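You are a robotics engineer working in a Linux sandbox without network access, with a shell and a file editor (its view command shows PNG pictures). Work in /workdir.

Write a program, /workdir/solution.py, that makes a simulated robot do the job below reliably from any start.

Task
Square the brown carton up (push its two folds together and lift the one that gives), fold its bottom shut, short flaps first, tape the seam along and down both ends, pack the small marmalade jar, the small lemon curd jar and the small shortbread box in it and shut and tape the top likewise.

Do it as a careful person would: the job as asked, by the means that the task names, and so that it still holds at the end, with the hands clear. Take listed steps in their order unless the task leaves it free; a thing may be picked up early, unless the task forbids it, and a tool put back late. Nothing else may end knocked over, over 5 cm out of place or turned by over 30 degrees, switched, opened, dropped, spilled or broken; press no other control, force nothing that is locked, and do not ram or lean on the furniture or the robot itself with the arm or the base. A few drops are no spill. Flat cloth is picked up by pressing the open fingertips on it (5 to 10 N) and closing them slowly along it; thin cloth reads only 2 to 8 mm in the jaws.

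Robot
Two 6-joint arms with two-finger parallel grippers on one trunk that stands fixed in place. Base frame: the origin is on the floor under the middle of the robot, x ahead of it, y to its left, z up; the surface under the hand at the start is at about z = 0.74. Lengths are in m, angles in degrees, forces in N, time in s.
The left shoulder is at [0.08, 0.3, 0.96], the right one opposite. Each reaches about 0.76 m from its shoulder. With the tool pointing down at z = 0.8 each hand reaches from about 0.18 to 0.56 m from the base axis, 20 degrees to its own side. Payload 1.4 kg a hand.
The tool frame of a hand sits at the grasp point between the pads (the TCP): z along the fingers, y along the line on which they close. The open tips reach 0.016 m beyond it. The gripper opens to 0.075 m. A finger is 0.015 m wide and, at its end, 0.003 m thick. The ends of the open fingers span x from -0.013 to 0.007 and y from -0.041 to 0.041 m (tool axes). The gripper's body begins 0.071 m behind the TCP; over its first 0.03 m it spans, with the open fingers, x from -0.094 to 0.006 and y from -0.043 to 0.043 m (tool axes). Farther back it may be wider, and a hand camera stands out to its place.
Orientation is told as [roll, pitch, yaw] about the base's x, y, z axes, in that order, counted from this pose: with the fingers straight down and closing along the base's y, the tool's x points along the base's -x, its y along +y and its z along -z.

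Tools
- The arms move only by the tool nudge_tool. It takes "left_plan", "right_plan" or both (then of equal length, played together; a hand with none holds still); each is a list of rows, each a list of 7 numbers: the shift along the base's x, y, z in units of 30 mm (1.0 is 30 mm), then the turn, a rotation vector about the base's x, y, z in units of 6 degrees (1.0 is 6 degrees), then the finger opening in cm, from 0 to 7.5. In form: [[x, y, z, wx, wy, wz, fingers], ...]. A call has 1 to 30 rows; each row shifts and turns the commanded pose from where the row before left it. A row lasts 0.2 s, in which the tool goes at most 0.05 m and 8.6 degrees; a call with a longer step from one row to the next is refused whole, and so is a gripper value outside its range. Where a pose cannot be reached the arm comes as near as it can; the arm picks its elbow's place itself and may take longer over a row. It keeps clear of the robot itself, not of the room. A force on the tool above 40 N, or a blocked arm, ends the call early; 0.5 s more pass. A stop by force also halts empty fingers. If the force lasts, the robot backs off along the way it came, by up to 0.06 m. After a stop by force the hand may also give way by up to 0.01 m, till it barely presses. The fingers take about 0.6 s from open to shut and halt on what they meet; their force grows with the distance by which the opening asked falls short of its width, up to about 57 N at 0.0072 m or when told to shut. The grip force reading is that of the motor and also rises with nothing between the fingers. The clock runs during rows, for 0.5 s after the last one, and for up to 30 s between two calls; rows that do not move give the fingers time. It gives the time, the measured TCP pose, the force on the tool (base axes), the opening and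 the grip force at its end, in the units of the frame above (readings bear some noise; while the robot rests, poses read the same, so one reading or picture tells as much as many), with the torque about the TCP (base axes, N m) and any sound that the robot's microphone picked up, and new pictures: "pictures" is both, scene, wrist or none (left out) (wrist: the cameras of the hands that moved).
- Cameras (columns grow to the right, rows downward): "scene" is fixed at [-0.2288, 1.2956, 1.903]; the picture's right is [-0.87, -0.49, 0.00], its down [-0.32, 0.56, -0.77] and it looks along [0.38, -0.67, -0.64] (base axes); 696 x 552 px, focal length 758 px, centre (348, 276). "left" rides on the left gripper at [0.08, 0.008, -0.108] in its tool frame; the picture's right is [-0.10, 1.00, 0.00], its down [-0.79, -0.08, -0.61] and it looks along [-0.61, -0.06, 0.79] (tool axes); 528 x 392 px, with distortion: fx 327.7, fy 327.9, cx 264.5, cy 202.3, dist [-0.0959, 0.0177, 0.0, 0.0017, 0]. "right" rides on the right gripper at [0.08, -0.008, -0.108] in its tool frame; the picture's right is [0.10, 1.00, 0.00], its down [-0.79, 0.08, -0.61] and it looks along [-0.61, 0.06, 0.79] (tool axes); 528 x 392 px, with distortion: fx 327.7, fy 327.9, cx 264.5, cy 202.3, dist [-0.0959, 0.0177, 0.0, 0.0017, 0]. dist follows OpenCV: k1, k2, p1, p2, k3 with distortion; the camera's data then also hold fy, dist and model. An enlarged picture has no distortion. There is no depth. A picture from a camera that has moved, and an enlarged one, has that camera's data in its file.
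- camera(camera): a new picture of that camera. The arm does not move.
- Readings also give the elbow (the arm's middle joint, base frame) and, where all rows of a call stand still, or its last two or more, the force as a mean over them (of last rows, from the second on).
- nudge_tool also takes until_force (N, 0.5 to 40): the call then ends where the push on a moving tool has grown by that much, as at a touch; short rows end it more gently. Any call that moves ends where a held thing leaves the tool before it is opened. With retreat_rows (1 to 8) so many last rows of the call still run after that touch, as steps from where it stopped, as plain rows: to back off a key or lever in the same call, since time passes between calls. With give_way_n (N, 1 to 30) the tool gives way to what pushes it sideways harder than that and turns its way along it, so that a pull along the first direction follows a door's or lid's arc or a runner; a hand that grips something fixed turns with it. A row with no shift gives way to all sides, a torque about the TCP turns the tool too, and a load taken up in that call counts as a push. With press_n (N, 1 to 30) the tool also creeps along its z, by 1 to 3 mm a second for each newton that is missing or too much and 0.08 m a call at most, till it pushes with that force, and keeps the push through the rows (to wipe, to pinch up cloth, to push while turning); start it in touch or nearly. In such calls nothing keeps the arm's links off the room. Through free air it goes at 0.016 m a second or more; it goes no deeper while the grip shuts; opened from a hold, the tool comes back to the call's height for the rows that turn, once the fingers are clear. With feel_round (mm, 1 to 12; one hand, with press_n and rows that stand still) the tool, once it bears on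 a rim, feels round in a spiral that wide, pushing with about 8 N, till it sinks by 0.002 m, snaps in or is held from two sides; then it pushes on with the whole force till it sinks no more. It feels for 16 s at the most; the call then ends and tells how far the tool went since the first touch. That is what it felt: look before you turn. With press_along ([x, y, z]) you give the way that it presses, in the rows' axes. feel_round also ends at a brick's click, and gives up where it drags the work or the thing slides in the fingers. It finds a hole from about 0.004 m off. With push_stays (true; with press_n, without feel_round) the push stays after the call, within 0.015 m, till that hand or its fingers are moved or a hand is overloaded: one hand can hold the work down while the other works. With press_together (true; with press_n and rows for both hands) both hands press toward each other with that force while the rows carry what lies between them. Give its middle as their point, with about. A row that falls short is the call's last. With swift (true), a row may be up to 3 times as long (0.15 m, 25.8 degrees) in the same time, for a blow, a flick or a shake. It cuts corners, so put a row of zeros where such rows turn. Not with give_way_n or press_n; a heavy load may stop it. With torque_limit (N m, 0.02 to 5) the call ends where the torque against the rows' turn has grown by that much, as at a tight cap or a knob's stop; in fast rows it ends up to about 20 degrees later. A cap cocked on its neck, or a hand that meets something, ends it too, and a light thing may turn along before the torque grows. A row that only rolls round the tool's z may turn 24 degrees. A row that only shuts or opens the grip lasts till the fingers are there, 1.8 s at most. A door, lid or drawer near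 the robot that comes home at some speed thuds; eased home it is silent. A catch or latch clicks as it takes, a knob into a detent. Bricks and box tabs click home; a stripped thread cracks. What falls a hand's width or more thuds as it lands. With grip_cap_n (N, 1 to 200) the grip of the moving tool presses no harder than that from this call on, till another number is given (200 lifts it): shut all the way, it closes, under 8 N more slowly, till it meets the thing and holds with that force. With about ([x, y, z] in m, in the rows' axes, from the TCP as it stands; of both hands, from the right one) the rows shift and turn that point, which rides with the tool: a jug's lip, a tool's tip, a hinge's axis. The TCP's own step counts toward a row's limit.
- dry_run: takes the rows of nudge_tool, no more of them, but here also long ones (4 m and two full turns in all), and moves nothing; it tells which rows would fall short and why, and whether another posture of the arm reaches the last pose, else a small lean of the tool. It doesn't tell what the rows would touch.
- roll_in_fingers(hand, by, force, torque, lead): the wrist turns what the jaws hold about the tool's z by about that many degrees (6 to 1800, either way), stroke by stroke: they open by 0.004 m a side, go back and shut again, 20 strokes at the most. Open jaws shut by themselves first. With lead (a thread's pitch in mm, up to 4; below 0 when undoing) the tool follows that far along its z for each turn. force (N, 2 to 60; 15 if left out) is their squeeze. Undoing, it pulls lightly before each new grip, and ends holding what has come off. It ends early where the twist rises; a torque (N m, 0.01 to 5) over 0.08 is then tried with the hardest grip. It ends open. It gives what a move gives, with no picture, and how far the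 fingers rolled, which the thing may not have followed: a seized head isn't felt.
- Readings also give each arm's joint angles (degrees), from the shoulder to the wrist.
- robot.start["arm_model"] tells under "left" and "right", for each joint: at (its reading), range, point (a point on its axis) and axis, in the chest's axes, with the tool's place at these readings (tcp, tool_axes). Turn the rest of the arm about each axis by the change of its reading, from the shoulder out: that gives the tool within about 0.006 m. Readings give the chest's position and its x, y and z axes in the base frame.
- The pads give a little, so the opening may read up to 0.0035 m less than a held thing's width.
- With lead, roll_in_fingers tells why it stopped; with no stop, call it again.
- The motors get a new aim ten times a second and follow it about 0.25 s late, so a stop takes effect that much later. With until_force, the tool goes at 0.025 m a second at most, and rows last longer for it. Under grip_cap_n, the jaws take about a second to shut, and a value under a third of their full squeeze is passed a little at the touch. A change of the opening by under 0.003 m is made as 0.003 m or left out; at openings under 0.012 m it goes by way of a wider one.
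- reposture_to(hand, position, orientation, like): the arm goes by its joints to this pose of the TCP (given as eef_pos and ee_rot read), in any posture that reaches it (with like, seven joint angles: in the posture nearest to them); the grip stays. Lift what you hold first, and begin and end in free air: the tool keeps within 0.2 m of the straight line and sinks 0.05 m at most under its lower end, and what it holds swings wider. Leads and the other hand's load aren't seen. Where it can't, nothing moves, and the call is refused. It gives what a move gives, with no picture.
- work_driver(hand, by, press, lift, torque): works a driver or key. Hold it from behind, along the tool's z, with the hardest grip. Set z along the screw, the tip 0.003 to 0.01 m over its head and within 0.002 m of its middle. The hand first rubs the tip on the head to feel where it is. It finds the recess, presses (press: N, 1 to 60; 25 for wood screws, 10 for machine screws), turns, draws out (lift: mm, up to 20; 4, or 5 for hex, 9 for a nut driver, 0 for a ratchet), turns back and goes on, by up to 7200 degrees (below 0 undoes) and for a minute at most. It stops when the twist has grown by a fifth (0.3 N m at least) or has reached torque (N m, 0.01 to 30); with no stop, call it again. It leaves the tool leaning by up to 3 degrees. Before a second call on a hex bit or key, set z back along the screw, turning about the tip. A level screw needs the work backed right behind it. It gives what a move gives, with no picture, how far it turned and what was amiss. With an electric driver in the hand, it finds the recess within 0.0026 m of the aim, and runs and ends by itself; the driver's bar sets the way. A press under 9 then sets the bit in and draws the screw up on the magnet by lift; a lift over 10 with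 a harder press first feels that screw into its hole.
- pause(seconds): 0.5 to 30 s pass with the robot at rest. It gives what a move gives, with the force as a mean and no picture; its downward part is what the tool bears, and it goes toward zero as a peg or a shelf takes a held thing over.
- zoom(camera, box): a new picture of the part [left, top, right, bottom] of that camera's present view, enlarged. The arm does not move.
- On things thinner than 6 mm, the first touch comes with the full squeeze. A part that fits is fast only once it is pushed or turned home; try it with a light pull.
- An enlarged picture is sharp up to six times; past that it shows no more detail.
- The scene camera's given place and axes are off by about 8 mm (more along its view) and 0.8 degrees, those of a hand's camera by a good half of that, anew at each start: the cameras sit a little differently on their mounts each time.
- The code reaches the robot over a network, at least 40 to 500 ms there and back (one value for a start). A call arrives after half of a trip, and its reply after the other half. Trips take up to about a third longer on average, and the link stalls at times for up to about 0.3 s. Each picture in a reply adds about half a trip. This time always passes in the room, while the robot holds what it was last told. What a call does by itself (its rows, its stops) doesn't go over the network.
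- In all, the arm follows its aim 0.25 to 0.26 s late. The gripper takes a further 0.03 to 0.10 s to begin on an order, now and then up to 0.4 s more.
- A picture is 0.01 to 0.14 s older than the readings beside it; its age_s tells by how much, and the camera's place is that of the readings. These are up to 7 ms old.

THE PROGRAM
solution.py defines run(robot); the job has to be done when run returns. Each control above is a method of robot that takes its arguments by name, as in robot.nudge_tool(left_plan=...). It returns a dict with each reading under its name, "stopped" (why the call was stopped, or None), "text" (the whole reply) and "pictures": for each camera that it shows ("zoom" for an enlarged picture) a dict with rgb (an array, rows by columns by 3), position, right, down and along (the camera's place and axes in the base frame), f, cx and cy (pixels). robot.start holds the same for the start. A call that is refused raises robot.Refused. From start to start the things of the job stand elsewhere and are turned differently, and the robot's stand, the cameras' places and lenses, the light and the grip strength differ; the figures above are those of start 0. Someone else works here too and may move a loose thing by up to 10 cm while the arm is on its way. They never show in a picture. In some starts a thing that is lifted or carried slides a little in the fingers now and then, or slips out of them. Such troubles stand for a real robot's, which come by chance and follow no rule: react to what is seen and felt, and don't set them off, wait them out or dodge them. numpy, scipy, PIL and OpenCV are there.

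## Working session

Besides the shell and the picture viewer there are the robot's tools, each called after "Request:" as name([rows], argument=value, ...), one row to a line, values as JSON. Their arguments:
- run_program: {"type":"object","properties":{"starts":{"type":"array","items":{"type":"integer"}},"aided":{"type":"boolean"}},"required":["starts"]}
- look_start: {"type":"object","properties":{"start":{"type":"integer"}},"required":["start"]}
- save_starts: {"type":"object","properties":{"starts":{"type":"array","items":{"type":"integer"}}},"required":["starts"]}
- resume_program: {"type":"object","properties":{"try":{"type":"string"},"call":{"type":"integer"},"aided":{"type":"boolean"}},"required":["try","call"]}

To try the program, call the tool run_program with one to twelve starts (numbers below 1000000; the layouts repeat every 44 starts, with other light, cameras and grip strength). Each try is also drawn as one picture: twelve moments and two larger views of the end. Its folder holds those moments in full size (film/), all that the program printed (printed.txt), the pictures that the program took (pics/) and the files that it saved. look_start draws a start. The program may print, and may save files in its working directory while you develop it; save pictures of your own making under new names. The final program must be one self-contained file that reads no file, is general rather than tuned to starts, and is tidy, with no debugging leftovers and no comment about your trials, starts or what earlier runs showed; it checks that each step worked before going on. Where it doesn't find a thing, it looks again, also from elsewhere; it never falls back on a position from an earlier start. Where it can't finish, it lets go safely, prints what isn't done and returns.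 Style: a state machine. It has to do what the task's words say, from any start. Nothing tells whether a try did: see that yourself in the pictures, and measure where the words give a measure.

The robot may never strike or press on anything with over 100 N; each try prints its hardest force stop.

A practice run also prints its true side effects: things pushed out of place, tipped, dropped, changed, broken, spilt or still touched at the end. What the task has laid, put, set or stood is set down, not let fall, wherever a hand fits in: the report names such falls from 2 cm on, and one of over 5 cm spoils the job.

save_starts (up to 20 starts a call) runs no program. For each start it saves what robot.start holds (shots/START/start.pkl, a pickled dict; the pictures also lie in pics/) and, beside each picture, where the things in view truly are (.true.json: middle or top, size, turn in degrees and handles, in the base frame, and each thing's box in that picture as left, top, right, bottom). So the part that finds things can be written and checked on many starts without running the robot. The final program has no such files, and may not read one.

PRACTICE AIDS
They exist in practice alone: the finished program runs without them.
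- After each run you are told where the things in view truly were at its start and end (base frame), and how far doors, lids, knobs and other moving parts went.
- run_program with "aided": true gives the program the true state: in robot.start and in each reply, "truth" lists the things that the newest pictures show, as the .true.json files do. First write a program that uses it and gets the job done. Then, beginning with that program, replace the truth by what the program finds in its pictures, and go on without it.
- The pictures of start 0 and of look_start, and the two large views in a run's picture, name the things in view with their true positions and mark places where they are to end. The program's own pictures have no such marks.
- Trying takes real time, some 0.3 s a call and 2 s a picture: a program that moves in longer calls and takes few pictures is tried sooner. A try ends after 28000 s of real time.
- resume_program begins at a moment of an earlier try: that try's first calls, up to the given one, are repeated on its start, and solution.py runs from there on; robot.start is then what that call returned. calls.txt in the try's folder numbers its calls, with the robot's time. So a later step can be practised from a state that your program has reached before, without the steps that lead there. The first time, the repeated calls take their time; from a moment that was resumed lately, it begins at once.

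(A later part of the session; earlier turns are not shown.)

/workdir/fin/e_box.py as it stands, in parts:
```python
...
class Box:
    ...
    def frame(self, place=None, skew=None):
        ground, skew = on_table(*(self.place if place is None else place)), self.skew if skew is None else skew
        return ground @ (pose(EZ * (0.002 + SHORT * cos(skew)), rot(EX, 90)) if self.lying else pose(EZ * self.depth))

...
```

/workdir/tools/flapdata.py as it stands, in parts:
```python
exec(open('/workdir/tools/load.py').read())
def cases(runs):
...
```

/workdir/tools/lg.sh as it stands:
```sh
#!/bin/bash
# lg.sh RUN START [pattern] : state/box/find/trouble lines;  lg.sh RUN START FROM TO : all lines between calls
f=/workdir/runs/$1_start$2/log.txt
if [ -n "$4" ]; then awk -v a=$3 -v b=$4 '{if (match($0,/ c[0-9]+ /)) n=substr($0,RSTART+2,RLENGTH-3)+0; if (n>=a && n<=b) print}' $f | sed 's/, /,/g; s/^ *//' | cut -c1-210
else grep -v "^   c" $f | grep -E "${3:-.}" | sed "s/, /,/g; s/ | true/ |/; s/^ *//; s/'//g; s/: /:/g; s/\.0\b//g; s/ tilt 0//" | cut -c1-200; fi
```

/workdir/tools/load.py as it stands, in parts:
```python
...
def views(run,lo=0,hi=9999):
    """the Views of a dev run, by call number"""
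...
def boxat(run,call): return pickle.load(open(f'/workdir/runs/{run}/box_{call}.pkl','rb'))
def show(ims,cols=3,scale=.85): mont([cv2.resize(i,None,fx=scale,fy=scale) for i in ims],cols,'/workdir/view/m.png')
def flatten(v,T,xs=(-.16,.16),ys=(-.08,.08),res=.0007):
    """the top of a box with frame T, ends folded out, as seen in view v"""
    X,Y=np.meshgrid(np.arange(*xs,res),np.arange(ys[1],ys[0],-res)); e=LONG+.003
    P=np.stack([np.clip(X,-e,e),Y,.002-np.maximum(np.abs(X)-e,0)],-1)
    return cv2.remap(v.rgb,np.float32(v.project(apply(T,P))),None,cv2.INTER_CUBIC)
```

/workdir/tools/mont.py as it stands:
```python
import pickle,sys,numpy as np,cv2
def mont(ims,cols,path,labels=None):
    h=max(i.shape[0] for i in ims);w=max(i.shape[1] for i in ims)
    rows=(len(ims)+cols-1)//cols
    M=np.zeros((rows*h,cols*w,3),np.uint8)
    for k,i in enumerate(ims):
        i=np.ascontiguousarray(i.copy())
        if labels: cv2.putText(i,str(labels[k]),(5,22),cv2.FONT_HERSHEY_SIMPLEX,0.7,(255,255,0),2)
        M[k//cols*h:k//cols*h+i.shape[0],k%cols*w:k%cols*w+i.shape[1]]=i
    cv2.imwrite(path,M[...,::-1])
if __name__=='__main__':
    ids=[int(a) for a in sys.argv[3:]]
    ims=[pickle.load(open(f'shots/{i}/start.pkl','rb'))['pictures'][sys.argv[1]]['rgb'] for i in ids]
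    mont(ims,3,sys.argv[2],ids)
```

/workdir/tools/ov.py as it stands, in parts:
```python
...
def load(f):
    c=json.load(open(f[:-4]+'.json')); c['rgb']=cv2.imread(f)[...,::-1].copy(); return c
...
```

```bash
cd /workdir; sed -n 296,350p fin/g_job.py; cat fin/e_box.py
```

```text
        T = box.back_frame() @ pinching(0.045, 0.045, 42, box.flaps["back"])
        self.travel(grip=6, settle=0.003, right=shifted(T, -0.06 * T[:3, 2]))
        self.move(step=0.02, right=T)
        self.pinch("right")
        box.place, box.flaps["back"] = self.folding_place(), 0.0
        self.move(step=0.012, deg=3, right=[(box.frame() @ hold, -EZ * 2), (box.frame() @ hold, -EZ * 4)])

    def bring_back(self):
        self.hold_back_flap()
        self.unpinch("right")
        self.see_box()

    def fold_left(self):
        """With the right hand holding the back flap, fold the left one in. A push far from the held wall would only shear the tube."""
        box = self.box
        if not self.holding["right"]:
            self.hold_back_flap()
            self.plant()
            self.see_box()
        frame = box.back_frame()
        along = (0.052 if box.depth == TALL else 0.04) + (0, 0.006, -0.008, 0.003, -0.004)[self.setbacks["fold_left"]]

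        def finger(angle, force=0.0, gap=0.0):
            return placed(frame, on_short_flap("left", angle, force, gap, along))

        self.travel(grip=0, settle=0.002, left=finger(0, gap=0.02)[0])
        box.place, box.skew = vec(*frame[:2, 3], box.place[2]), 0.0
        self.move(step=0.01, left=[finger(angle, min(4, angle / 5)) for angle in (0, 15, 30, 45, 60, 75, 90, 100)])
        self.move(left=[finger(75, gap=0.01), shifted(finger(50, gap=0.02)[0], frame[:3, :3] @ vec(-0.06, 0, 0.02))])
        box.flaps["left"] = 53.0
        self.unpinch("right")
        self.see_box()
        if box.flaps["left"] < 35:
            raise Trouble("the left flap has not folded")

    def crease_left(self):
        """Squeeze the left flap right round against its wall, so that it springs back no further than level."""
        box, frame = self.box, self.box.frame()
        first = min(box.flaps["left"] - 3, 60)
        above, _, opening = creasing(first, aside=EZ * 0.03)
        self.travel(grip=opening, settle=0.003, left=frame @ above)
        self.move(step=0.012, left=placed(frame, [creasing(first), creasing(70, 2), *(creasing(angle, 3) for angle in (90, 105, 120, 135))]))
        self.move(step=0.004, rest=2, loose=True, left=placed(frame, [creasing(150, 1), creasing(160), creasing(172)]))
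        self.move(step=0.02, loose=True, left=placed(frame, [*map(creasing, (150, 130, 105)), creasing(80, aside=EZ * 0.01), creasing(80, aside=vec(-0.02, 0, 0.045))]))
        box.flaps["left"] = 90.0
        self.see_box()
        if box.flaps["left"] < 75:
            raise Trouble("the left flap springs back")

    def fold_right(self):
        """With the left hand holding the back flap, fold the right flap in and trap it under the back flap."""
        box = self.box
        frame, first = box.back_frame(), box.flaps["back"] if box.flaps["back"] > 12 else 0.0

        def held(angle, down=5.0):


# ---------------------------------------------------------------- the squared carton

LONG, SHORT, FLAP = 0.102, 0.072, 0.071
TALL, LOW = 0.162, 0.0945
INWARD = {"left": EX, "right": -EX, "front": EY, "back": -EY}


class Box:
    """The squared carton. Its frame has x along the seam, z out of the end being worked on, and its origin between that end's hinges.

    It is TALL while it stands on its unfolded top flaps and LOW once its bottom is shut. Lying, it has its back wall uppermost.
    """

    def __init__(self, place, depth, lying, skew=0.0):
        self.place, self.depth, self.lying, self.skew = vec(*place), depth, lying, skew
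        self.flaps = dict.fromkeys(INWARD, 0.0)
        self.taped, self.strips, self.sealed = {"left": False, "right": False}, 0, False

    def numbers(self):
        return vec(*self.place, self.skew, *self.flaps.values())

    def take(self, numbers):
        self.place, self.skew, self.flaps = numbers[:3], numbers[3], dict(zip(INWARD, np.maximum(numbers[4:], 0)))

    def swap_ends(self):
        """Count the left end as the right one, and the front as the back."""
        self.take(self.numbers()[[0, 1, 2, 3, 5, 4, 7, 6]] + 180 * np.eye(8)[2])
        self.taped = dict(zip(("right", "left"), (self.taped["left"], self.taped["right"])))

    def frame(self, place=None, skew=None):
        ground, skew = on_table(*(self.place if place is None else place)), self.skew if skew is None else skew
        return ground @ (pose(EZ * (0.002 + SHORT * cos(skew)), rot(EX, 90)) if self.lying else pose(EZ * self.depth))

    def back_frame(self):
        """The frame that it would have if it were pushed square with its back wall held."""
        return self.frame() @ pose(SHORT * vec(sin(self.skew), cos(self.skew) - 1, 0))

    def middle(self):
        return apply(self.frame(), EZ * (0.03 - self.depth / 2))

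    def shape(self, numbers):
        """The outer faces of each wall and its flap, and the floor unless one can see through."""
        T, length, width = self.frame(numbers[:3], numbers[3]), EX * (LONG + 0.002), heading(90 - numbers[3]) * (SHORT + 0.002)
        faces = []
        for middle, half, sunk, angle in zip((-length, length, -width, width), (-width, width, length, -length), (0.004, 0.004, 0, 0), np.maximum(numbers[4:], 0)):
            hinge = np.array([middle - half, middle + half]) - EZ * sunk
            flap = FLAP * (unit(vec(-half[1], half[0], 0)) * sin(angle) + EZ * cos(angle))
            faces += [np.vstack([hinge, hinge - EZ * (self.depth - sunk)]), np.vstack([hinge, hinge + flap])]
        floor = [np.vstack([faces[0][2:], faces[2][2:]])] * (self.depth == LOW or not self.lying)
        return [(apply(T, face), "card") for face in faces + floor]

    def blocks(self):
        half = vec(LONG + 0.002 + SHORT * abs(sin(self.skew)), SHORT + 0.002, 0)
        blocks = [block(self.frame(), -half - EZ * self.depth, half)]
        for (a, b, c, _), _ in self.shape(self.numbers())[1::2]:
            blocks.append(block(pose(a, aim(c - a, b - a)), (0, -0.003, 0), (norm(b - a), 0.003, FLAP)))
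        return blocks

    def bare_length(self, views):
        """How much of the seam has, in all these pictures, the same hue as the card beside it."""
        along, contrasts = np.arange(-0.088, 0.089, 0.008), []
        points = apply(self.frame(), [[(x, y, 0.002) for x in along] for y in (-0.012, -0.008, 0.008, 0.012, -0.056, -0.048, 0.048, 0.056)])
        for view in views:
            hues = view.sample(view.hues(), points)
            contrasts.append(norm(np.median(hues[:4], 0) - np.median(hues[4:], 0), axis=1))
        return 0.008 * (np.max(contrasts, 0) < 0.09).sum()

    def match(self, views):
        """Bring its place, skew and flaps into line with the pictures. Gives the score and the share that fits."""
        numbers, _ = fit(views, self.shape, self.numbers(), (0.025, 0.025, 10, 0, 0, 0, 0, 0))
        if not self.lying:
            for i, expected in zip(range(4, 8), self.flaps.values()):
                trials = [np.where(np.arange(8) == i, angle, numbers) for angle in (expected, *range(0, 101, 8))]
                numbers = max(trials, key=lambda trial: agreement(views, self.shape(trial))[0] - 4 * abs(trial[i] - expected))
        numbers, score = fit(views, self.shape, numbers, (0.008, 0.008, 4, 5, 6, 6, 6, 6))
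        self.take(numbers)
        return score


# ---------------------------------------------------------------- how the hands meet the carton, in its frame


def pushing(side, angle):
    """The direction in which a flap, folded by this angle, is pushed further."""
    return INWARD[side] * cos(angle) - EZ * sin(angle)


def on_flap(side, along, radius, angle, gap):
    """A point on a folded flap: so far along its hinge, so far from it, and so far off its outer face."""
    hinge = -INWARD[side] * vec(LONG, SHORT, 0) - EZ * 0.004 * abs(INWARD[side][0])
    return hinge + along + radius * pushing(side, angle - 90) - gap * pushing(side, angle)


def pinching(along, radius, slant, angle):
    """The pinch on the back flap, folded by this angle, for the hand on whose side the place `along` lies."""
    return pose(on_flap("back", EX * along, radius, angle, 0), rot(EX, angle) @ leaning(-np.sign(along) * EX, slant))


def on_short_flap(hand, angle, force=0.0, gap=0.0, along=0.0):
    """Shut fingertips on the short flap on this hand's side, so far from its middle toward the back wall."""
    s, early = SIDE[hand], np.interp(angle, (55, 105), (1, 0))
    along = EY * (along - 0.005 * (1 - early))
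    R = rot(EX, 5 + 5 * early) @ leaning(s * heading(s * (12 + 8 * early)), np.interp(angle, (0, 90, 138), (52, 46, 31)))
    return tip(on_flap(hand, along, 0.058, angle, 0.006 + gap), R), force * pushing(hand, angle)


def creasing(angle, force=0.0, aside=0 * EZ):
    """One fingertip on the left flap and the other outside the left wall, so that the flap can be squeezed right round."""
    p = on_flap("left", -0.04 * EY, np.interp(angle, (110, 150), (0.048, 0.044)), angle, 0.003)
    opening = p[0] + LONG + np.interp(angle, (100, 135, 165), (0.014, 0.008, 0.002))
    return tip(p - EX * opening / 2 + aside, leaning(EY, 3)), -EZ * force, round(opening * 100, 2)


def on_front_flap(angle, force=0.0, gap=0.0):
    return tip(on_flap("front", 0.01 * EX, 0.055, angle, 0.006 + gap), leaning(heading(150), 50)), force * pushing("front", angle)


def across_seam(angle, roll=0.0, slant=52.0, gap=0.0):
    """One fingertip on the back flap; with that flap down, the other lies on the front flap."""
    R = rot(EX, roll) @ leaning(EX, slant)
    return tip(on_flap("back", -0.062 * EX, 0.05, angle, 0.0035 + gap) - R[:, 1] * 0.0245, R)


def round_corner(hand, bearing, diagonal, height, gap):
    """Open fingertips on both sides of an upright corner, about the carton's foot, with the left hand at this bearing."""
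    s = SIDE[hand]
    own, mirror = 90 + s * (bearing - 90), vec(1, s, 1)
    swing = np.interp(own, (43, 65, 90, 137), (30, 12, 0, -20))
    p = heading(own + s * diagonal) * 0.1277 + heading(own) * gap - heading(own - swing) * 0.03
    return tip(p * mirror + EZ * height, leaning(-heading(own + swing) * mirror, 41))


def on_end_corner(hand, angle, gap=0.0, back=0.0):
    """Open fingertips on both sides of a front corner of the tall carton, about its foot, when it has rolled away by this angle."""
    inward = SIDE[hand] * EX
    p = inward * (0.0204 - LONG - 0.002 - gap) + EY * (0.014 - SHORT - back) + EZ * 0.035
    T = tip(p, leaning(0.68 * EY + 0.733 * inward, np.interp(angle, (0, 90), (50, 100))))
    return shifted(turned(T, 0 * EZ, EX, -angle), EZ * (0.082 * cos(angle) + 0.074 * sin(angle) + 0.005 * sin(2 * angle)))


ROLLER = vec(0.1415, -0.0505, 0.029)
CARRYING_GRIPS = [pose(vec(-0.08, -0.016, 0.029), leaning(EX, pitch)) for pitch in (0, 12, 24)]
TAPING_GRIP = pose(vec(-0.045, -0.016, 0.029), leaning(-EX, 0))


def taping(run, height, slant, ahead=0.0, down=0.0):
    """The gun's roller `run` past the seam's middle on its way to the left end, so high over the top, and the forces that it pushes with."""
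    x = lean(EX, slant)
    R = np.column_stack([x, np.cross(-EY, x), -EY])
    return pose(vec(-run, 0, 0.002 + height) - R @ ROLLER, R) @ TAPING_GRIP, -EX * ahead - EZ * down


def item_grip(thing, pitch):
    return pose(EZ * (0.054 if thing.period < 90 else 0.036), leaning(-EX, pitch))


def packing_way(thing, packed_jars):
    """The poses of a thing, about the carton's foot, from above it to its place inside. The left third stays free for the left flap."""
    if thing.period > 90:
        stations = ((0.025, 0, 0.186, 0), (0.025, 0, 0.12, 0), (0.025, 0.005, 0.03, 0), (0.035, 0.034, 0.013, 10))
        return [pose(vec(*p), rot(EX, roll)) for *p, roll in stations]
    way_in, end = -0.045, (0.066, 0.012)[packed_jars]
    stations = ((way_in, -0.015, 0.186, 0), (way_in, -0.015, 0.11, 0), (way_in, -0.04, 0.085, 0), (way_in, -0.04, 0.022, 0),
                (end, -0.04, 0.02, -12), (end, -0.04, 0.013, -12))
    return [pose(vec(*p), rot(EY, roll) @ rot(EZ, -90)) for *p, roll in stations]
```

```bash
cd /workdir; tools/lg.sh 074 4 | cut -c1-200 | head -75; cat tools/load.py
```

```text
== c0 t0 real0 survey
calibrate 2281 0.3 [[0.2,1,-1.3,1.6,1.5,1.8],[-1.2,3.3,-4,6.3,-1.1,-0.5]]
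== c31 t46 real127 make_room
FIND c33 tape gun [415,-363] -> [410,-369] 9 share 0.79 | [425,-360,769] 10 0
== c43 t64 real164 make_room
FIND c45 shortbread box [332,-200] -> [325,-194] -22 share 0.72 | [340,-199,760] 159 0
== c55 t86 real210 drag_flat
FIND c58 carton [391,93] -> [393,87] -120 share 0.93 | [432,148,742] -120 0
FIND c67 carton [415,0] -> [403,15] -97 share 0.93 | [420,85,742] -97 0
== c67 t108 real252 drag_flat
FIND c69 carton [403,15] -> [403,16] -98 share 0.93 | [420,85,742] -97 0
FIND c78 carton [415,0] -> [410,6] -93 share 0.93 | [421,76,742] -92 0
== c78 t123 real283 square_up
FIND c80 carton [410,6] -> [410,7] -93 share 0.93 | [421,76,742] -92 0
BOX c101 exp[371,69][-91,10,0,2,0,0] est[369,70][-93,10,0,5,0,7] lying sc[0.93] 3s | M[422,64,812] yaw -92 wall 80.3 {l:0,r:0,f:0.1,b:0}
== c101 t162 real356 stand_up
BOX c112 exp[370,0][-85,10,0,5,0,7] est[375,12][-85,11,2,1,1,2]  sc[0.97] 5s | M[374,15,856] yaw -85 tilt 90 wall 79.9 {l:0,r:0,f:0.9,b:1.5}
== c112 t184 real389 fold_left
BOX c122 exp[375,-1][-85,0,53,1,1,2] est[370,3][-82,4,48,0,0,0]  sc[0.92] 8s | M[374,7,856] yaw -85 tilt 90 wall 87.3 {l:52.8,r:0,f:-1.5,b:-1}
== c122 t202 real422 crease_left
BOX c130 exp[370,3][-82,4,90,0,0,0] est[378,5][-81,5,97,0,1,0]  sc[0.92] 6s | M[382,0,856] yaw -81 tilt 90 wall 87.1 {l:106.7,r:0,f:-1.4,b:-1}
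== c130 t219 real443 fold_right
BOX c135 exp[379,-1][-81,5,97,0,1,0] est[375,5][-82,2,109,2,2,0]  sc[0.97] 2s | M[382,0,856] yaw -81 tilt 90 wall 87.1 {l:105.6,r:0,f:-1.4,b:0.7}
BOX c144 exp[385,-50][-70,2,109,88,2,40] est[383,-44][-70,2,114,91,8,43]  sc[0.97] 5s | M[390,-44,857] yaw -69 tilt 90 wall 87.4 {l:92,r:88.4,f:1.4,b:44.5}
== c144 t245 real486 fold_long
!! TROUBLE fold_long the front flap does not go down [fold_long:1631]
== c152 t269 real527 take_stock
BOX c155 exp[383,-44][-70,2,114,91,8,43] est[396,-47][-63,4,85,80,12,23]  sc[0.95] 7s | M[399,-47,856] yaw -63 tilt 90 wall 90.9 {l:91.7,r:80.5,f:8.6,b:24.1}
== c155 t272 real533 fold_right
BOX c163 exp[370,0][-85,4,85,80,12,0] est[384,18][-87,0,94,65,15,0]  sc[0.97] 5s | M[388,10,858] yaw -84 tilt 90 wall 89.4 {l:91.7,r:66.9,f:8.3,b:6}
BOX c172 exp[385,-50][-70,0,94,88,15,40] est[389,-38][-71,-2,95,91,11,44]  sc[0.97] 6s | M[394,-40,858] yaw -70 tilt 90 wall 92.2 {l:91.6,r:84.1,f:3.7,b:46}
== c172 t304 real586 fold_long
BOX c186 exp[389,-38][-71,-2,95,91,90,90] est[391,-36][-71,-2,96,88,89,88]  sc[0.98] 5s | M[396,-40,856] yaw -69 tilt 90 wall 91.5 {l:91.6,r:90,f:90.3,b:90.3}
== c186 t331 real632 take_gun
FIND c188 tape gun [360,-420] -> [372,-418] 72 share 0.79 | [381,-409,769] 73 0
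== c195 t350 real665 tape
== c213 t399 real739 take_stock
BARE 1 0.048 [np.float64(0.048),np.float64(0.056)]
BOX c216 exp[391,-36][109,-2,88,96,88,89] est[392,-36][110,0,88,87,87,83]  sc[0.91] 8s | M[396,-40,856] yaw -69 tilt 90 wall 91.4 {l:91.6,r:90,f:90.4,b:90.2}
== c216 t404 real747 steer
BARE 1 0 [np.float64(0.184),np.float64(0)]
BOX c224 exp[345,0][182,0,88,87,87,83] est[341,12][179,-3,80,85,85,90]  sc[0.93] 6s | M[347,3,856] yaw 0 tilt 90 wall 91.3 {l:91.5,r:90,f:90.3,b:90.2}
== c224 t419 real766 steer
BARE 1 0.008 [np.float64(0.04),np.float64(0.048)]
BOX c232 exp[345,0][272,-3,80,85,85,90] est[356,5][262,-3,85,86,82,86]  sc[0.89] 5s | M[360,-1,856] yaw 81 tilt 90 wall 91.4 {l:91.3,r:90,f:90.3,b:90.1}
== c232 t434 real784 steer
BARE 1 0.048 [np.float64(0.048),np.float64(0.056)]
BOX c240 exp[385,-50][290,-3,85,86,82,86] est[383,-44][292,-1,91,88,82,85]  sc[0.86] 5s | M[388,-49,856] yaw 112 tilt 90 wall 91.4 {l:91.2,r:90,f:90.3,b:90.1}
== c240 t448 real802 take_gun
FIND c242 tape gun [372,-418] -> [377,-407] 71 share 0.77 | [386,-399,769] 71 0
BARE 1 0.032 [np.float64(0.032)]
BOX c247 exp[383,-44][292,-1,91,88,82,85] est[387,-52][292,3,85,94,85,107]  sc[0.84] 2s | M[388,-49,856] yaw 112 tilt 90 wall 91.4 {l:91.2,r:90,f:90.3,b:90.1}
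== c250 t470 real838 tape
== c268 t519 real933 inspect_seam
BARE 2 0.04 [np.float64(0.04),np.float64(0.048)]
BOX c271 exp[387,-52][292,3,85,94,85,107] est[385,-46][293,2,81,90,81,87]  sc[0.86] 8s | M[390,-49,856] yaw 112 tilt 90 wall 91.3 {l:91.1,r:90,f:90.3,b:90.3}
!! TROUBLE inspect_seam a part of the seam is bare [inspect_seam:1714]
== c273 t531 real948 take_stock
BARE 2 0.04 [np.float64(0.04),np.float64(0.064)]
BOX c276 exp[385,-46][293,2,81,90,81,87] est[385,-46][292,3,82,90,82,87]  sc[0.87] 6s | M[390,-49,856] yaw 112 tilt 90 wall 91.3 {l:91.1,r:90,f:90.3,b:90.3}
== c276 t534 real954 take_gun
FIND c278 tape gun [377,-407] -> [384,-406] 69 share 0.81 | [393,-399,769] 70 0
BARE 2 0.04 [np.float64(0.04)]
BOX c284 exp[385,-46][292,3,82,90,82,87] est[387,-50][293,3,85,91,84,106]  sc[0.85] 2s | M[390,-49,856] yaw 112 tilt 90 wall 91.3 {l:91.1,r:90,f:90.3,b:90.3}
== c287 t557 real992 tape
== c308 t609 real1093 inspect_seam
BARE 3 0.04 [np.float64(0.04),np.float64(0.056)]
BOX c311 exp[387,-50][293,3,85,91,84,106] est[390,-52][291,3,86,90,83,172]  sc[0.87] 9s | M[392,-52,856] yaw 112 tilt 90 wall 91.3 {l:91.1,r:90,f:90.3,b:90.3}
!! TROUBLE inspect_seam a part of the seam is bare [inspect_seam:1714]
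== c313 t621 real1110 take_stock
BARE 3 0.04 [np.float64(0.04),np.float64(0.056)]
BOX c316 exp[390,-52][291,3,86,90,83,172] est[389,-52][291,3,82,91,83,171]  sc[0.87] 8s | M[392,-52,856] yaw 112 tilt 90 wall 91.3 {l:91.1,r:90,f:90.3,b:90.3}
== c316 t624 real1118 take_gun
FIND c318 tape gun [384,-406] -> [389,-408] 69 share 0.85 | [398,-399,769] 69 0
BARE 3 0.04 [np.float64(0.04)]
import glob,pickle,sys,os,time,json
src=''.join(open(f).read() for f in sorted(glob.glob('/workdir/fin/[a-z]_*.py')))
exec(compile(src,'fin','exec'),globals())
np.set_printoptions(precision=3,suppress=True,linewidth=200); cv2.setNumThreads(1)
def log(*a): print(*a)
def mm(v): return np.round(np.asarray(v)*1000).astype(int)
sys.path.insert(0,'/workdir/tools')
from mont import mont
def survey(n,run='069',cal=True):
    d=glob.glob(f'/workdir/runs/{run}_start{n}')[0]; D=pickle.load(open(d+'/survey.pkl','rb')); start=pickle.load(open(f'/workdir/shots/{n}/start.pkl','rb'))
    arms={h:Arm(h,start) for h in HANDS}; V=[]
    fs=sorted(f for f in glob.glob(d+'/pics/*.png') if '/000_' not in f)
    V+=[View(arms[h],arms[OTHER[h]],start['pictures'][h]) for h in HANDS]
    for k in range(0,len(D['data']),2):
        for h,way,c in D['data'][k:k+2]: arms[h].way=way; arms[h].q=arms[h].joints(camera_pose(c)@inv(arms[h].mount))
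        for (h,way,c),f in zip(D['data'][k:k+2],fs[k:k+2]):
            assert h in f; V.append(View(arms[h],arms[OTHER[h]],dict(c,rgb=cv2.imread(f)[...,::-1].copy())))
    pts=None
    if cal:
        f=f'/tmp/cal{run}_{n}.pkl'
        if cal=='new' or not os.path.exists(f):
            pts=calibrate(arms,V); pickle.dump((pts,[v.q for v in V],{h:(a.offset,a.mount_error) for h,a in arms.items()}),open(f,'wb'))
        pts,qs,c=pickle.load(open(f,'rb'))
        for h in HANDS: arms[h].offset,arms[h].mount_error=c[h]
        for v,q in zip(V,qs): v.q=q; v.locate()
    return arms,V,D['truth'],pts
def fr(t): return on_table(*t['centre'][:2],t.get('yaw',0))
def tint(arms,V):
    for a in arms.values():
        P=GRID[60:120,80:240]+EZ*TABLE
        H=np.vstack([v.sample(v.hues(),P)[v.sample(v.free,P)>0] for v in V if v.arm is a]); a.tint=a.tint+np.median(H[np.abs(H).max(1)<.15],0)
def true_poses(tr,n):
    c=tr.get('brown carton') or [t for f in glob.glob(f'/workdir/shots/{n}/pics/*.true.json') for t in json.load(open(f))['things'] if t['name']=='brown carton']
    if isinstance(c,list): c=c[0] if c else None
    a,b=np.array(tr['brown carton left wall']['centre']),np.array(tr['brown carton back wall']['centre']); u=unit((b-a)*LEVEL)
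    C=(a+b)/2+u*.015
    return {'carton':on_table(C[0],C[1],azimuth(u)),'gun':fr(tr['red tape gun']),'short':fr(tr['small shortbread box']),'marm':fr(tr['small marmalade jar']),'lemon':fr(tr['small lemon curd jar'])}
def draw(v,parts):
    im=v.rgb.copy()
    for c,_ in parts: cv2.polylines(im,[outline(v.project(c))],True,(0,255,255),1,cv2.LINE_AA,shift=3)
    return im
import types
_m=types.ModuleType('sol'); sys.modules['sol']=_m
for _c in (Arm,Thing,Box,View): setattr(_m,_c.__name__,_c)
def views(run,lo=0,hi=9999):
    """the Views of a dev run, by call number"""
    d=f'/workdir/runs/{run}'; S=pickle.load(open(d+'/shots.pkl','rb')); fs=sorted((f for f in glob.glob(d+'/pics/*.png') if '/000_' not in f and 'zoom' not in f and 'scene' not in f),key=lambda f:int(os.path.basename(f).split('_')[0]))[-len(S):]
    out={}
    for (n,h,P,K,q,free,tint_),f in zip(S,fs):
        if not lo<=n<=hi: continue
        assert h in f; v=View.__new__(View); v.rgb=cv2.undistort(cv2.imread(f)[...,::-1].copy(),K,np.array([-0.0959,0.0177,0,0.0017,0]) if 0 else np.array(_dist(f),float))
        v.pose,v.lens,v.q,v.maps,v.n,v.hand=P,K,q,{},n,h; v.free=np.unpackbits(free).reshape(v.rgb.shape[:2]); v.arm=types.SimpleNamespace(tint=tint_,hand=h); out[n]=v
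    return out
def _dist(f):
    j=json.load(open(f[:-4]+'.json')); return j.get('dist') or j['camera']['dist']
def job(run,call):
    class R: Refused=KeyError
    r=R(); r.start=pickle.load(open('/workdir/shots/1/start.pkl','rb')); J=Job(r); J.__dict__.update(pickle.load(open(f'/workdir/runs/{run}/st_{call}.pkl','rb'))); return J
def boxat(run,call): return pickle.load(open(f'/workdir/runs/{run}/box_{call}.pkl','rb'))
def show(ims,cols=3,scale=.85): mont([cv2.resize(i,None,fx=scale,fy=scale) for i in ims],cols,'/workdir/view/m.png')
def flatten(v,T,xs=(-.16,.16),ys=(-.08,.08),res=.0007):
    """the top of a box with frame T, ends folded out, as seen in view v"""
    X,Y=np.meshgrid(np.arange(*xs,res),np.arange(ys[1],ys[0],-res)); e=LONG+.003
    P=np.stack([np.clip(X,-e,e),Y,.002-np.maximum(np.abs(X)-e,0)],-1)
    return cv2.remap(v.rgb,np.float32(v.project(apply(T,P))),None,cv2.INTER_CUBIC)
```

```bash
cd /workdir; cat > /tmp/s1.py <<'E'
exec(open('/workdir/tools/load.py').read())
ims=[]
for run,calls in (('074_start4',(216,271,311,351,583,647,684)),):
    for c in calls:
        b=boxat(run,c); V=views(run,c-2,c)
        print(c,list(V))
        for n,v in V.items():
            im=flatten(v,b.frame()); cv2.putText(im,f'{c} {n} {v.hand}',(5,15),0,.5,(255,255,0),1); ims.append(im)
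show(ims,4,.75)
E
python3 /tmp/s1.py; tools/lg.sh 074 20 | grep -E "BARE|inspect|tape" | cut -c1-150
```

```text
216 [215, 216]
FIND c33 tape gun [485,-416] -> [483,-422] 6 share 0.86 | [492,-417,769] 5 0
FIND c217 tape gun [360,-420] -> [362,-419] 70 share 0.76 | [363,-415,769] 70 0
== c224 t427 real741 tape
BARE 1 0 [np.float64(0.10400000000000001),np.float64(0)]
BARE 1 0 [np.float64(0.10400000000000001),np.float64(0)]
BARE 1 0 [np.float64(0.048),np.float64(0)]
BARE 1 0 [np.float64(0.096),np.float64(0)]
FIND c272 tape gun [362,-419] -> [362,-425] 68 share 0.8 | [363,-422,769] 68 0
BARE 1 0.088 [np.float64(0.088)]
== c282 t560 real947 tape
== c303 t617 real1048 inspect_seam
BARE 2 0 [np.float64(0.10400000000000001),np.float64(0)]
BARE 2 0 [np.float64(0.08),np.float64(0)]
FIND c462 tape gun [362,-425] -> [363,-430] 68 share 0.79 | [365,-427,769] 67 0
== c469 t951 real1524 tape
BARE 1 0 [np.float64(0.048),np.float64(0)]
BARE 1 0 [np.float64(0.152),np.float64(0)]
BARE 1 0 [np.float64(0.04),np.float64(0)]
BARE 1 0 [np.float64(0.048),np.float64(0)]
BARE 1 0 [np.float64(0.048),np.float64(0)]
FIND c525 tape gun [363,-430] -> [367,-434] 68 share 0.78 | [369,-433,769] 67 0
BARE 1 0.056 [np.float64(0.056)]
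== c535 t1102 real1788 tape
== c552 t1152 real1898 inspect_seam
BARE 2 0 [np.float64(0.07200000000000001),np.float64(0)]
FIND c557 tape gun [367,-434] -> [368,-443] 66 share 0.85 | [370,-437,769] 66 0
FIND c569 tape gun [483,-422] -> [479,-421] 3 share 0.87 | [488,-418,769] 4 0Traceback (most recent call last):
  File "/tmp/s1.py", line 8, in <module>
    im=flatten(v,b.frame()); cv2.putText(im,f'{c} {n} {v.hand}',(5,15),0,.5,(255,255,0),1); ims.append(im)
                 ^^^^^^^
AttributeError: 'dict' object has no attribute 'frame'
```

View /workdir/view/m.png

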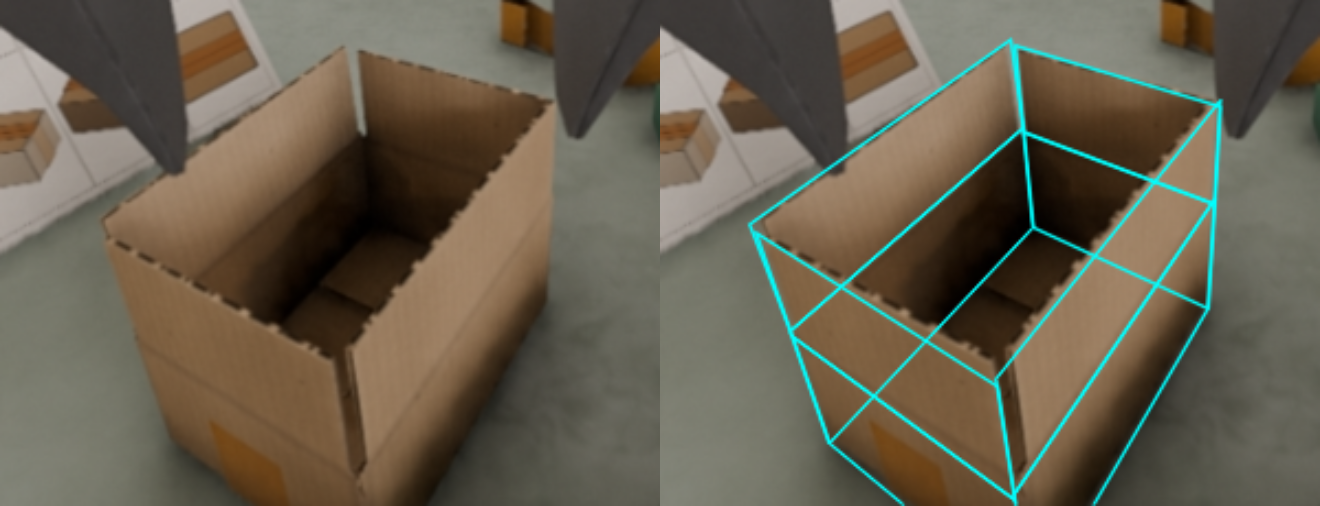

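```bash
cd /workdir; cat fin/dev.py; cat > /tmp/s1.py <<'E'
exec(open('/workdir/tools/load.py').read())
ims=[]
for run,calls in (('074_start4',(216,271,311,351,583,647,684)),):
    for c in calls:
        b=boxat(run,c); print(b.keys()); b=b['box'] if 'box' in b else b; V=views(run,c-2,c)
        print(c,list(V))
        break
E
python3 /tmp/s1.py
```

```text
# ---- dev only
import json, pickle, faulthandler, time, glob, sys, traceback, copy, os
np.set_printoptions(precision=3, suppress=True, linewidth=200)
_t0 = time.time(); _log = open("log.txt", "w"); cv2.setNumThreads(1)
def log(*a):
    _log.write(" ".join(str(x) for x in a) + "\n"); _log.flush()
def save(name, obj): pickle.dump(obj, open(name + ".pkl", "wb"))
def mm(v): return np.round(np.asarray(v) * 1000).astype(int).tolist()
LIMIT, MAX_TROUBLE, UNTIL, RESUME, VERBOSE = 4500, 7, None, None, False
def _reg(cls): sys.modules.setdefault("sol", type(sys)("sol")); setattr(sys.modules["sol"], cls.__name__, cls); cls.__module__ = "sol"
for _c in (Arm, Thing, Box, View): _reg(_c)
class Counting:
    def __init__(s, robot): s.r, s.calls, s.start, s.Refused = robot, 0, robot.start, robot.Refused
    def __getattr__(s, k):
        f = getattr(s.r, k)
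        def g(*a, **kw):
            s.calls += 1
            r = f(*a, **kw); s.on(r)
            return r
        return g
def _who():
    f = sys._getframe(2); out = []
    for _ in range(9):
        if f is None: break
        if f.f_code.co_name not in ("send", "move", "run", "<dictcomp>", "<listcomp>", "roll"): out.append(f"{f.f_code.co_name}:{f.f_lineno}")
        f = f.f_back
    return "<".join(out[:2])
class Stop(BaseException): pass
class Dev(Job):
    k = 0; cur = None; nview = 0
    def __init__(s, robot):
        s.truth = {}; s.shots = []; s.sounds = []; s.joint_log = []; s.fresh = set(); super().__init__(robot); robot.on = s.on
    def on(s, reply):
        s.sounds += re.findall(r"heard:.*", reply.get("text", ""))
        for t in reply.get("truth") or []:
            n = t["name"].replace("brown ", "").replace("small ", ""); s.truth[n] = t; s.fresh.add(n)
    def send(s, orders, *a, **k):
        s.fresh = set(); s.sounds = []
        try: super().send(orders, *a, **k)
        finally:
            r = s.last; heard = [x[6:46] for x in s.sounds]
            if r["stopped"] or "out of reach" in r["text"]: log("   TEXT", " | ".join(l for l in r["text"].split("\n") if not re.match(r"(left|right|chest|clock)[_ :]", l))[:500])
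            for h in orders:
                A = s.arms[h]
                s.joint_log.append(dict(c=s.robot.calls, h=h, who=_who(), q=A.q, told=A.told, read=read_pose(r, h), way=A.way, lag=A.lag.copy(), bias=A.bias.copy(), trim=A.trim.copy(), run=A.run, push=A.push, load=A.load, offset=A.offset, joints=r.get(h + "_joint angles"), n=len(orders[h]), f=r[h + "_ft_force"], stop=r["stopped"]))
            log(f"   c{s.robot.calls} t{r['clock']:.0f}", _who(), *[f"{h[0].upper()}{mm(s.miss(h))} a{apart(s.at(h), s.goal(h))[1]:.0f} f{np.round(r[h + '_ft_force']).astype(int).tolist()} w{s.width(h) * 1000:.0f}" for h in orders], *heard, r["stopped"] or "")
    def view(s, hand):
        v = super().view(hand); v.n = s.robot.calls; s.shots.append((v.n, hand, v.pose, v.lens, v.q, np.packbits(v.free), v.arm.tint))
        return v
    def true_box(s):
        T = s.truth
        if "carton" not in T: return "no truth"
        c, b = vec(*T["carton"]["centre"]), vec(*T.get("carton back wall", T["carton"])["centre"]); m = (b + c) / 2
        end = "bottom" if s.box is None or s.box.depth == TALL else "top"
        fl = {n[0]: T[k]["now"] for n in ("left", "right", "front", "back") for k in [f"carton {n} {end} flap"] if k in T and k in s.fresh}
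        return f"true M{mm(m)} yaw {T['carton']['yaw']} tilt {T['carton'].get('tilt')} wall {T.get('carton left wall', {}).get('now')} {fl}" + ("" if {"carton", "carton back wall"} <= s.fresh else " STALE")
    def see_box(s):
        b = s.box; e = b.numbers(); t = time.time(); match = Box.match; scores = []
        def m(bb, v): r = match(bb, v); scores.append(round(r[1], 2)); return r
        Box.match = m
        try: 
            v = super().see_box(); s.box_views = [x.n for x in v]
            if b.strips: log("  BARE", b.strips, b.bare_length(v), [b.bare_length([x]) for x in v])
            return v
        finally:
            Box.match = match
            log(f"  BOX c{s.robot.calls} exp{mm(e[:2])}{e[2:].round().astype(int).tolist()} est{mm(b.place[:2])}{b.numbers()[2:].round().astype(int).tolist()} {'lying' if b.lying else ''} sc{scores} {time.time() - t:.0f}s |", s.true_box())
            save(f"box_{s.robot.calls}", dict(exp=e, box=b, truth=s.truth))
    def find(s, thing, views, hands):
        was = thing.pose
        try: super().find(thing, views, hands)
        finally:
            t = s.truth.get({"tape gun": "red tape gun"}.get(thing.name, thing.name), {})
            log(f"  FIND c{s.robot.calls}", thing.name, mm(was[:2, 3]), "->", mm(thing.pose[:2, 3]), round(azimuth(thing.pose[:3, 0])), "share", round(thing.refine(views, thing.pose)[1], 2), "| true", mm(t.get("centre", [0])), t.get("yaw"), t.get("tilt"))
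    def next_state(s):
        st = super().next_state(); name = st and st.__name__
        state = {k: v for k, v in s.__dict__.items() if k not in ("robot", "last", "shots", "joint_log")}
        save(f"st_{s.robot.calls}", state); save("shots", s.shots); save("joints", s.joint_log)
        log(f"== c{s.robot.calls} t{s.last['clock']:.0f} real{time.time() - _t0:.0f}", name)
        s.cur = name
        if UNTIL and UNTIL(s, name): raise Stop
        return st
    def let_go(s, *a):
        if sys.exc_info()[0]:
            log("!! TROUBLE", s.cur, sys.exc_info()[1], [f"{f.name}:{f.lineno}" for f in traceback.extract_tb(sys.exc_info()[2])][1:5])
            s.before += 1
            if s.before >= MAX_TROUBLE: raise Stop
        super().let_go(*a)
def run(robot):
    faulthandler.dump_traceback_later(LIMIT, exit=True)
    J = Dev(Counting(robot))
    if RESUME:
        J.__dict__.update(pickle.load(open(f"/workdir/runs/{RESUME[0]}/st_{RESUME[1]}.pkl", "rb"))); J.robot.calls = RESUME[1]
    J.before = 0
    try: J.run()
    except Stop: print("stopped in", J.cur)
    except Exception: log(traceback.format_exc()); print(traceback.format_exc()[-600:])
    save("shots", J.shots); log("== end", round(time.time() - _t0))
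dict_keys(['exp', 'box', 'truth'])
216 [215, 216]
```

```bash
cd /workdir; cat > /tmp/s1.py <<'E'
exec(open('/workdir/tools/load.py').read())
ims=[]
for run,calls in (('074_start4',(216,271,351,583,647)),('074_start20',(306,555))):
    for c in calls:
        b=boxat(run,c)['box']; V=views(run,c-2,c)
        for n,v in V.items():
            im=flatten(v,b.frame()); cv2.putText(im,f'{run[-2:]} {c} {n} {v.hand}',(5,15),0,.5,(255,255,0),1); ims.append(im)
show(ims,4,.75)
E
ls runs/074_start20/box_* | tr '\n' ' ' | sed 's/runs.074_start20.//g'; python3 /tmp/s1.py
```

```text
box_134.pkl box_145.pkl box_153.pkl box_158.pkl box_166.pkl box_176.pkl box_185.pkl box_192.pkl box_201.pkl box_215.pkl box_246.pkl box_254.pkl box_262.pkl box_270.pkl box_279.pkl box_306.pkl box_314.pkl box_323.pkl box_337.pkl box_345.pkl box_356.pkl box_364.pkl box_375.pkl box_395.pkl box_406.pkl box_414.pkl box_424.pkl box_433.pkl box_438.pkl box_446.pkl box_460.pkl box_491.pkl box_499.pkl box_507.pkl box_515.pkl box_523.pkl box_532.pkl box_555.pkl 
```

View /workdir/view/m.png

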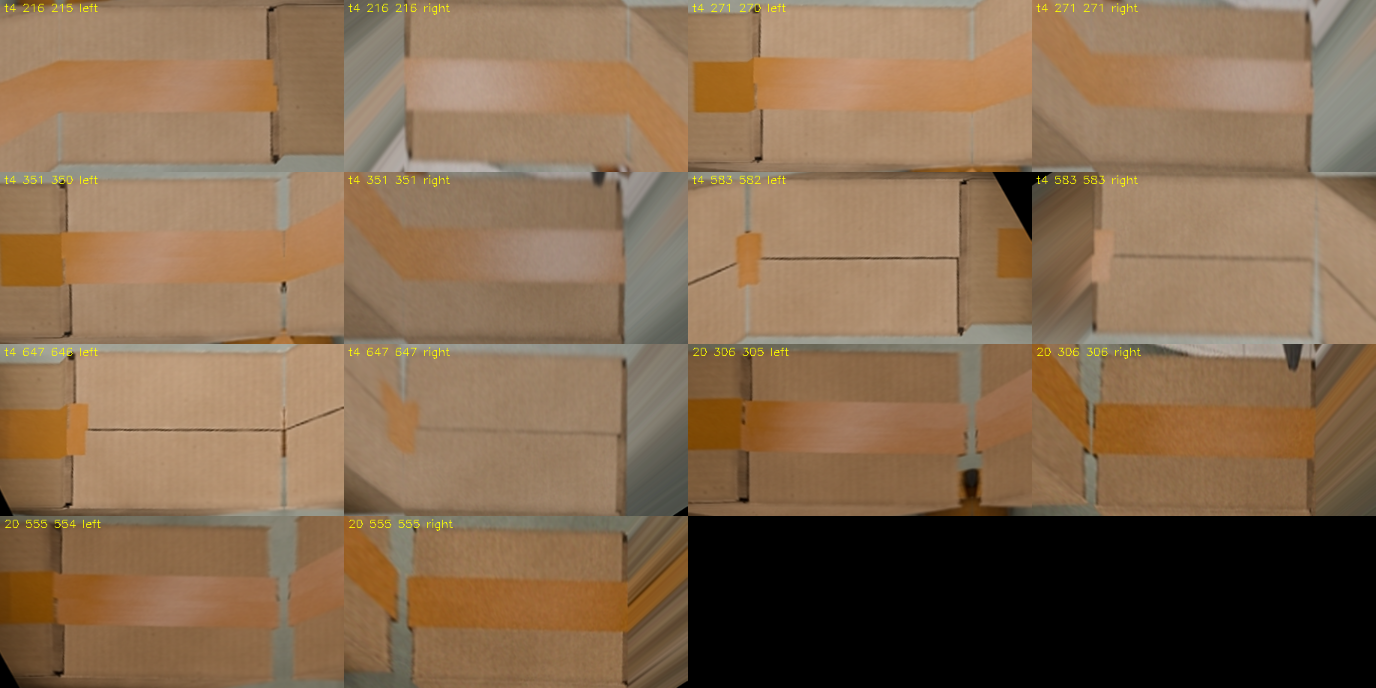

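```bash
cd /workdir; tools/lg.sh 074 4 563 580 | cut -c1-190; echo; tools/lg.sh 074 4 627 644 | cut -c1-190; echo; tools/lg.sh 074 20 469 490 | cut -c1-190; echo;  tools/lg.sh 074 20 535 552 | cut -c1-190
```

```text
c563 t1085 travel:541<take_gun:1669 R[3,6,-3] a2 f[10,2,-6] w22 
== c563 t1085 real1840 tape
c564 t1087 tape:1682<<module>:74 R[5,-4,0] a3 f[-1,-3,4] w22 
c565 t1088 settle:552<tape:1683 R[0,-1,-4] a1 f[7,3,-8] w22 
c566 t1088 settle:552<tape:1683 R[-1,3,1] a1 f[1,3,-12] w22 
c567 t1091 tape:1685<<module>:74 R[2,-1,-9] a2 f[0,-10,-9] w22 L[0,-1,-4] a1 f[-3,4,12] w46  rip 
c568 t1096 tape:1688<<module>:74 R[7,-7,-8] a2 f[-5,-8,-4] w22 L[-1,1,-5] a1 f[-1,2,12] w46  snap,rip,rip 
c569 t1099 tape:1690<<module>:74 R[7,-5,-6] a2 f[0,-2,6] w22 
c570 t1102 tape:1691<<module>:74 R[10,-8,-4] a2 f[-1,-8,6] w22 
c571 t1104 tape:1693<<module>:74 L[-1,2,0] a1 f[5,-2,1] w46 
c572 t1108 travel:541<tape:1695 L[0,0,1] a1 f[-6,-3,-4] w46 
c574 t1117 tape:1696<<module>:74 R[18,-8,10] a2 f[1,-12,0] w22  snap 
c575 t1121 tape:1704<<module>:74 R[7,-6,8] a3 f[6,6,-2] w22 
c576 t1126 travel:541<set_down:1223 R[-5,8,9] a2 f[-9,4,-4] w22 
c577 t1128 set_down:1226<tape:1705 R[-2,6,9] a2 f[1,1,0] w22 
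c578 t1129 release:1217<set_down:1227 R[-2,7,2] a2 f[0,0,4] w22 
c579 t1130 fingers:556<release:1218 R[-3,7,1] a2 f[1,0,4] w75 
c580 t1132 set_down:1228<tape:1705 R[2,5,8] a1 f[0,0,-4] w75 
== c580 t1132 real1938 take_stock

c627 t1220 travel:541<take_gun:1669 R[2,6,-8] a2 f[9,1,-7] w22 
== c627 t1220 real2082 tape
c628 t1221 tape:1682<<module>:74 R[4,-3,-4] a2 f[1,-1,4] w22 
c629 t1222 settle:552<tape:1683 R[2,-2,-2] a1 f[8,3,-11] w22 
c630 t1223 settle:552<tape:1683 R[-1,2,5] a1 f[2,3,-14] w22 
c631 t1225 tape:1685<<module>:74 R[2,-2,4] a2 f[12,-4,-11] w22 L[-8,2,-5] a2 f[-3,3,19] w46  rip 
c632 t1231 tape:1688<<module>:74 R[7,-5,-10] a1 f[-5,-8,-4] w22 L[-7,4,-5] a2 f[2,-1,20] w46  rip,rip 
c633 t1233 tape:1690<<module>:74 R[9,-1,-2] a2 f[0,-2,8] w22 
c634 t1236 tape:1691<<module>:74 R[9,-5,-3] a1 f[-2,-7,6] w22 
c635 t1238 tape:1693<<module>:74 L[5,-5,3] a1 f[5,-3,2] w46 
c636 t1242 travel:541<tape:1695 L[2,1,-1] a0 f[-6,-3,-4] w46 
c638 t1251 tape:1696<<module>:74 R[18,-6,4] a1 f[0,-11,-1] w22  snap 
c639 t1254 tape:1704<<module>:74 R[9,-7,10] a4 f[7,5,-2] w22 
c640 t1260 travel:541<set_down:1223 R[-7,5,4] a2 f[-9,5,-4] w22 
c641 t1262 set_down:1226<tape:1705 R[-2,0,6] a2 f[2,1,0] w22 
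c642 t1263 release:1217<set_down:1227 R[-3,1,2] a2 f[-1,0,3] w22 
c643 t1264 fingers:556<release:1218 R[-3,1,1] a2 f[-1,0,4] w74 
c644 t1266 set_down:1228<tape:1705 R[4,-2,6] a2 f[-1,0,-4] w74 
== c644 t1266 real2171 inspect_seam

c469 t951 travel:541<take_gun:1669 R[3,-1,-3] a1 f[7,-1,-5] w22 
== c469 t951 real1524 tape
c470 t952 tape:1682<<module>:74 R[-1,-2,2] a1 f[0,-3,4] w22 
c471 t955 tape:1685<<module>:74 R[-1,1,7] a2 f[-1,-11,-4] w22 L[3,-2,-4] a1 f[-2,3,11] w46  rip 
c472 t961 tape:1688<<module>:74 R[-2,-5,1] a1 f[-3,-8,-5] w22 L[2,0,-5] a1 f[-2,0,12] w46  rip 
c473 t963 tape:1690<<module>:74 R[-4,-1,-7] a1 f[4,1,1] w22  rip 
c474 t966 tape:1691<<module>:74 R[-3,-4,-2] a1 f[-2,-8,5] w22  rip 
c475 t969 tape:1693<<module>:74 L[4,2,3] a1 f[6,-2,1] w46 
c476 t973 travel:541<tape:1695 L[-4,3,4] a1 f[-6,-3,-3] w46 
c478 t982 tape:1696<<module>:74 R[-4,-6,10] a2 f[-1,-11,-1] w22  rip,rip,rip  rip 
c479 t984 tape:1699<<module>:74 R[0,-2,-1] a2 f[1,10,-7] w22 
c480 t985 tape:1699<<module>:74 R[-1,-1,0] a1 f[2,10,-6] w22 
c481 t987 tape:1699<<module>:74 R[-3,-1,-3] a1 f[2,8,-7] w22 
c482 t988 tape:1699<<module>:74 R[-1,0,3] a1 f[3,8,-9] w22  snap 
c483 t993 tape:1704<<module>:74 R[2,-9,11] a3 f[5,6,-1] w22 
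c484 t999 travel:541<set_down:1223 R[-4,-1,2] a1 f[-7,6,-3] w22 
c485 t1000 set_down:1226<tape:1705 R[4,-5,1] a1 f[0,0,1] w22 
c486 t1002 release:1217<set_down:1227 R[4,-4,-1] a1 f[0,0,6] w22 
c487 t1004 fingers:556<release:1218 R[4,-3,0] a1 f[0,0,0] w75 
c488 t1006 set_down:1228<tape:1705 R[5,-3,-1] a2 f[0,0,-3] w75 
== c488 t1006 real1626 take_stock
c489 t1011 travel:541<look:1080 R[-7,1,1] a1 f[1,-1,-2] w75 L[-2,-2,-2] a1 f[1,0,-4] w74 
BARE 1 0.0 [np.float64(0.048),np.float64(0.0)]

c535 t1102 travel:541<take_gun:1669 R[-3,5,-6] a2 f[8,0,-7] w22 
== c535 t1102 real1788 tape
c536 t1104 tape:1682<<module>:74 R[0,0,3] a1 f[0,-2,4] w22 
c537 t1105 settle:552<tape:1683 R[0,2,3] a2 f[0,1,0] w22 
c538 t1106 settle:552<tape:1683 R[-1,0,-2] a0 f[4,4,-7] w22 
c539 t1109 tape:1685<<module>:74 R[-1,0,-3] a1 f[9,-6,-9] w22 L[-6,1,-5] a2 f[-3,6,17] w46  rip 
c540 t1115 tape:1688<<module>:74 R[0,-1,6] a1 f[-4,-9,-5] w22 L[-6,3,-5] a2 f[-3,3,17] w46  snap,rip,rip 
c541 t1117 tape:1690<<module>:74 R[-2,3,-6] a0 f[2,0,5] w22  rip 
c542 t1120 tape:1691<<module>:74 R[-1,3,-1] a1 f[-2,-7,6] w22  rip 
c543 t1123 tape:1693<<module>:74 L[2,-2,1] a1 f[5,-3,2] w46 
c544 t1127 travel:541<tape:1695 L[1,3,0] a1 f[-5,-3,-5] w46 
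c546 t1136 tape:1696<<module>:74 R[-1,1,11] a2 f[-1,-11,-1] w22  rip,rip,rip  rip 
c547 t1140 tape:1704<<module>:74 R[2,-4,9] a3 f[5,5,-1] w22  snap 
c548 t1146 travel:541<set_down:1223 R[2,-6,2] a2 f[-7,7,-3] w22 
c549 t1147 set_down:1226<tape:1705 R[1,-6,0] a2 f[0,0,0] w22 
c550 t1148 release:1217<set_down:1227 R[2,-6,-3] a2 f[0,0,6] w22 
c551 t1151 fingers:556<release:1218 R[3,-5,-2] a2 f[0,0,0] w75 
c552 t1152 set_down:1228<tape:1705 R[5,-7,-2] a2 f[0,0,-3] w75 
== c552 t1152 real1898 inspect_seam
```

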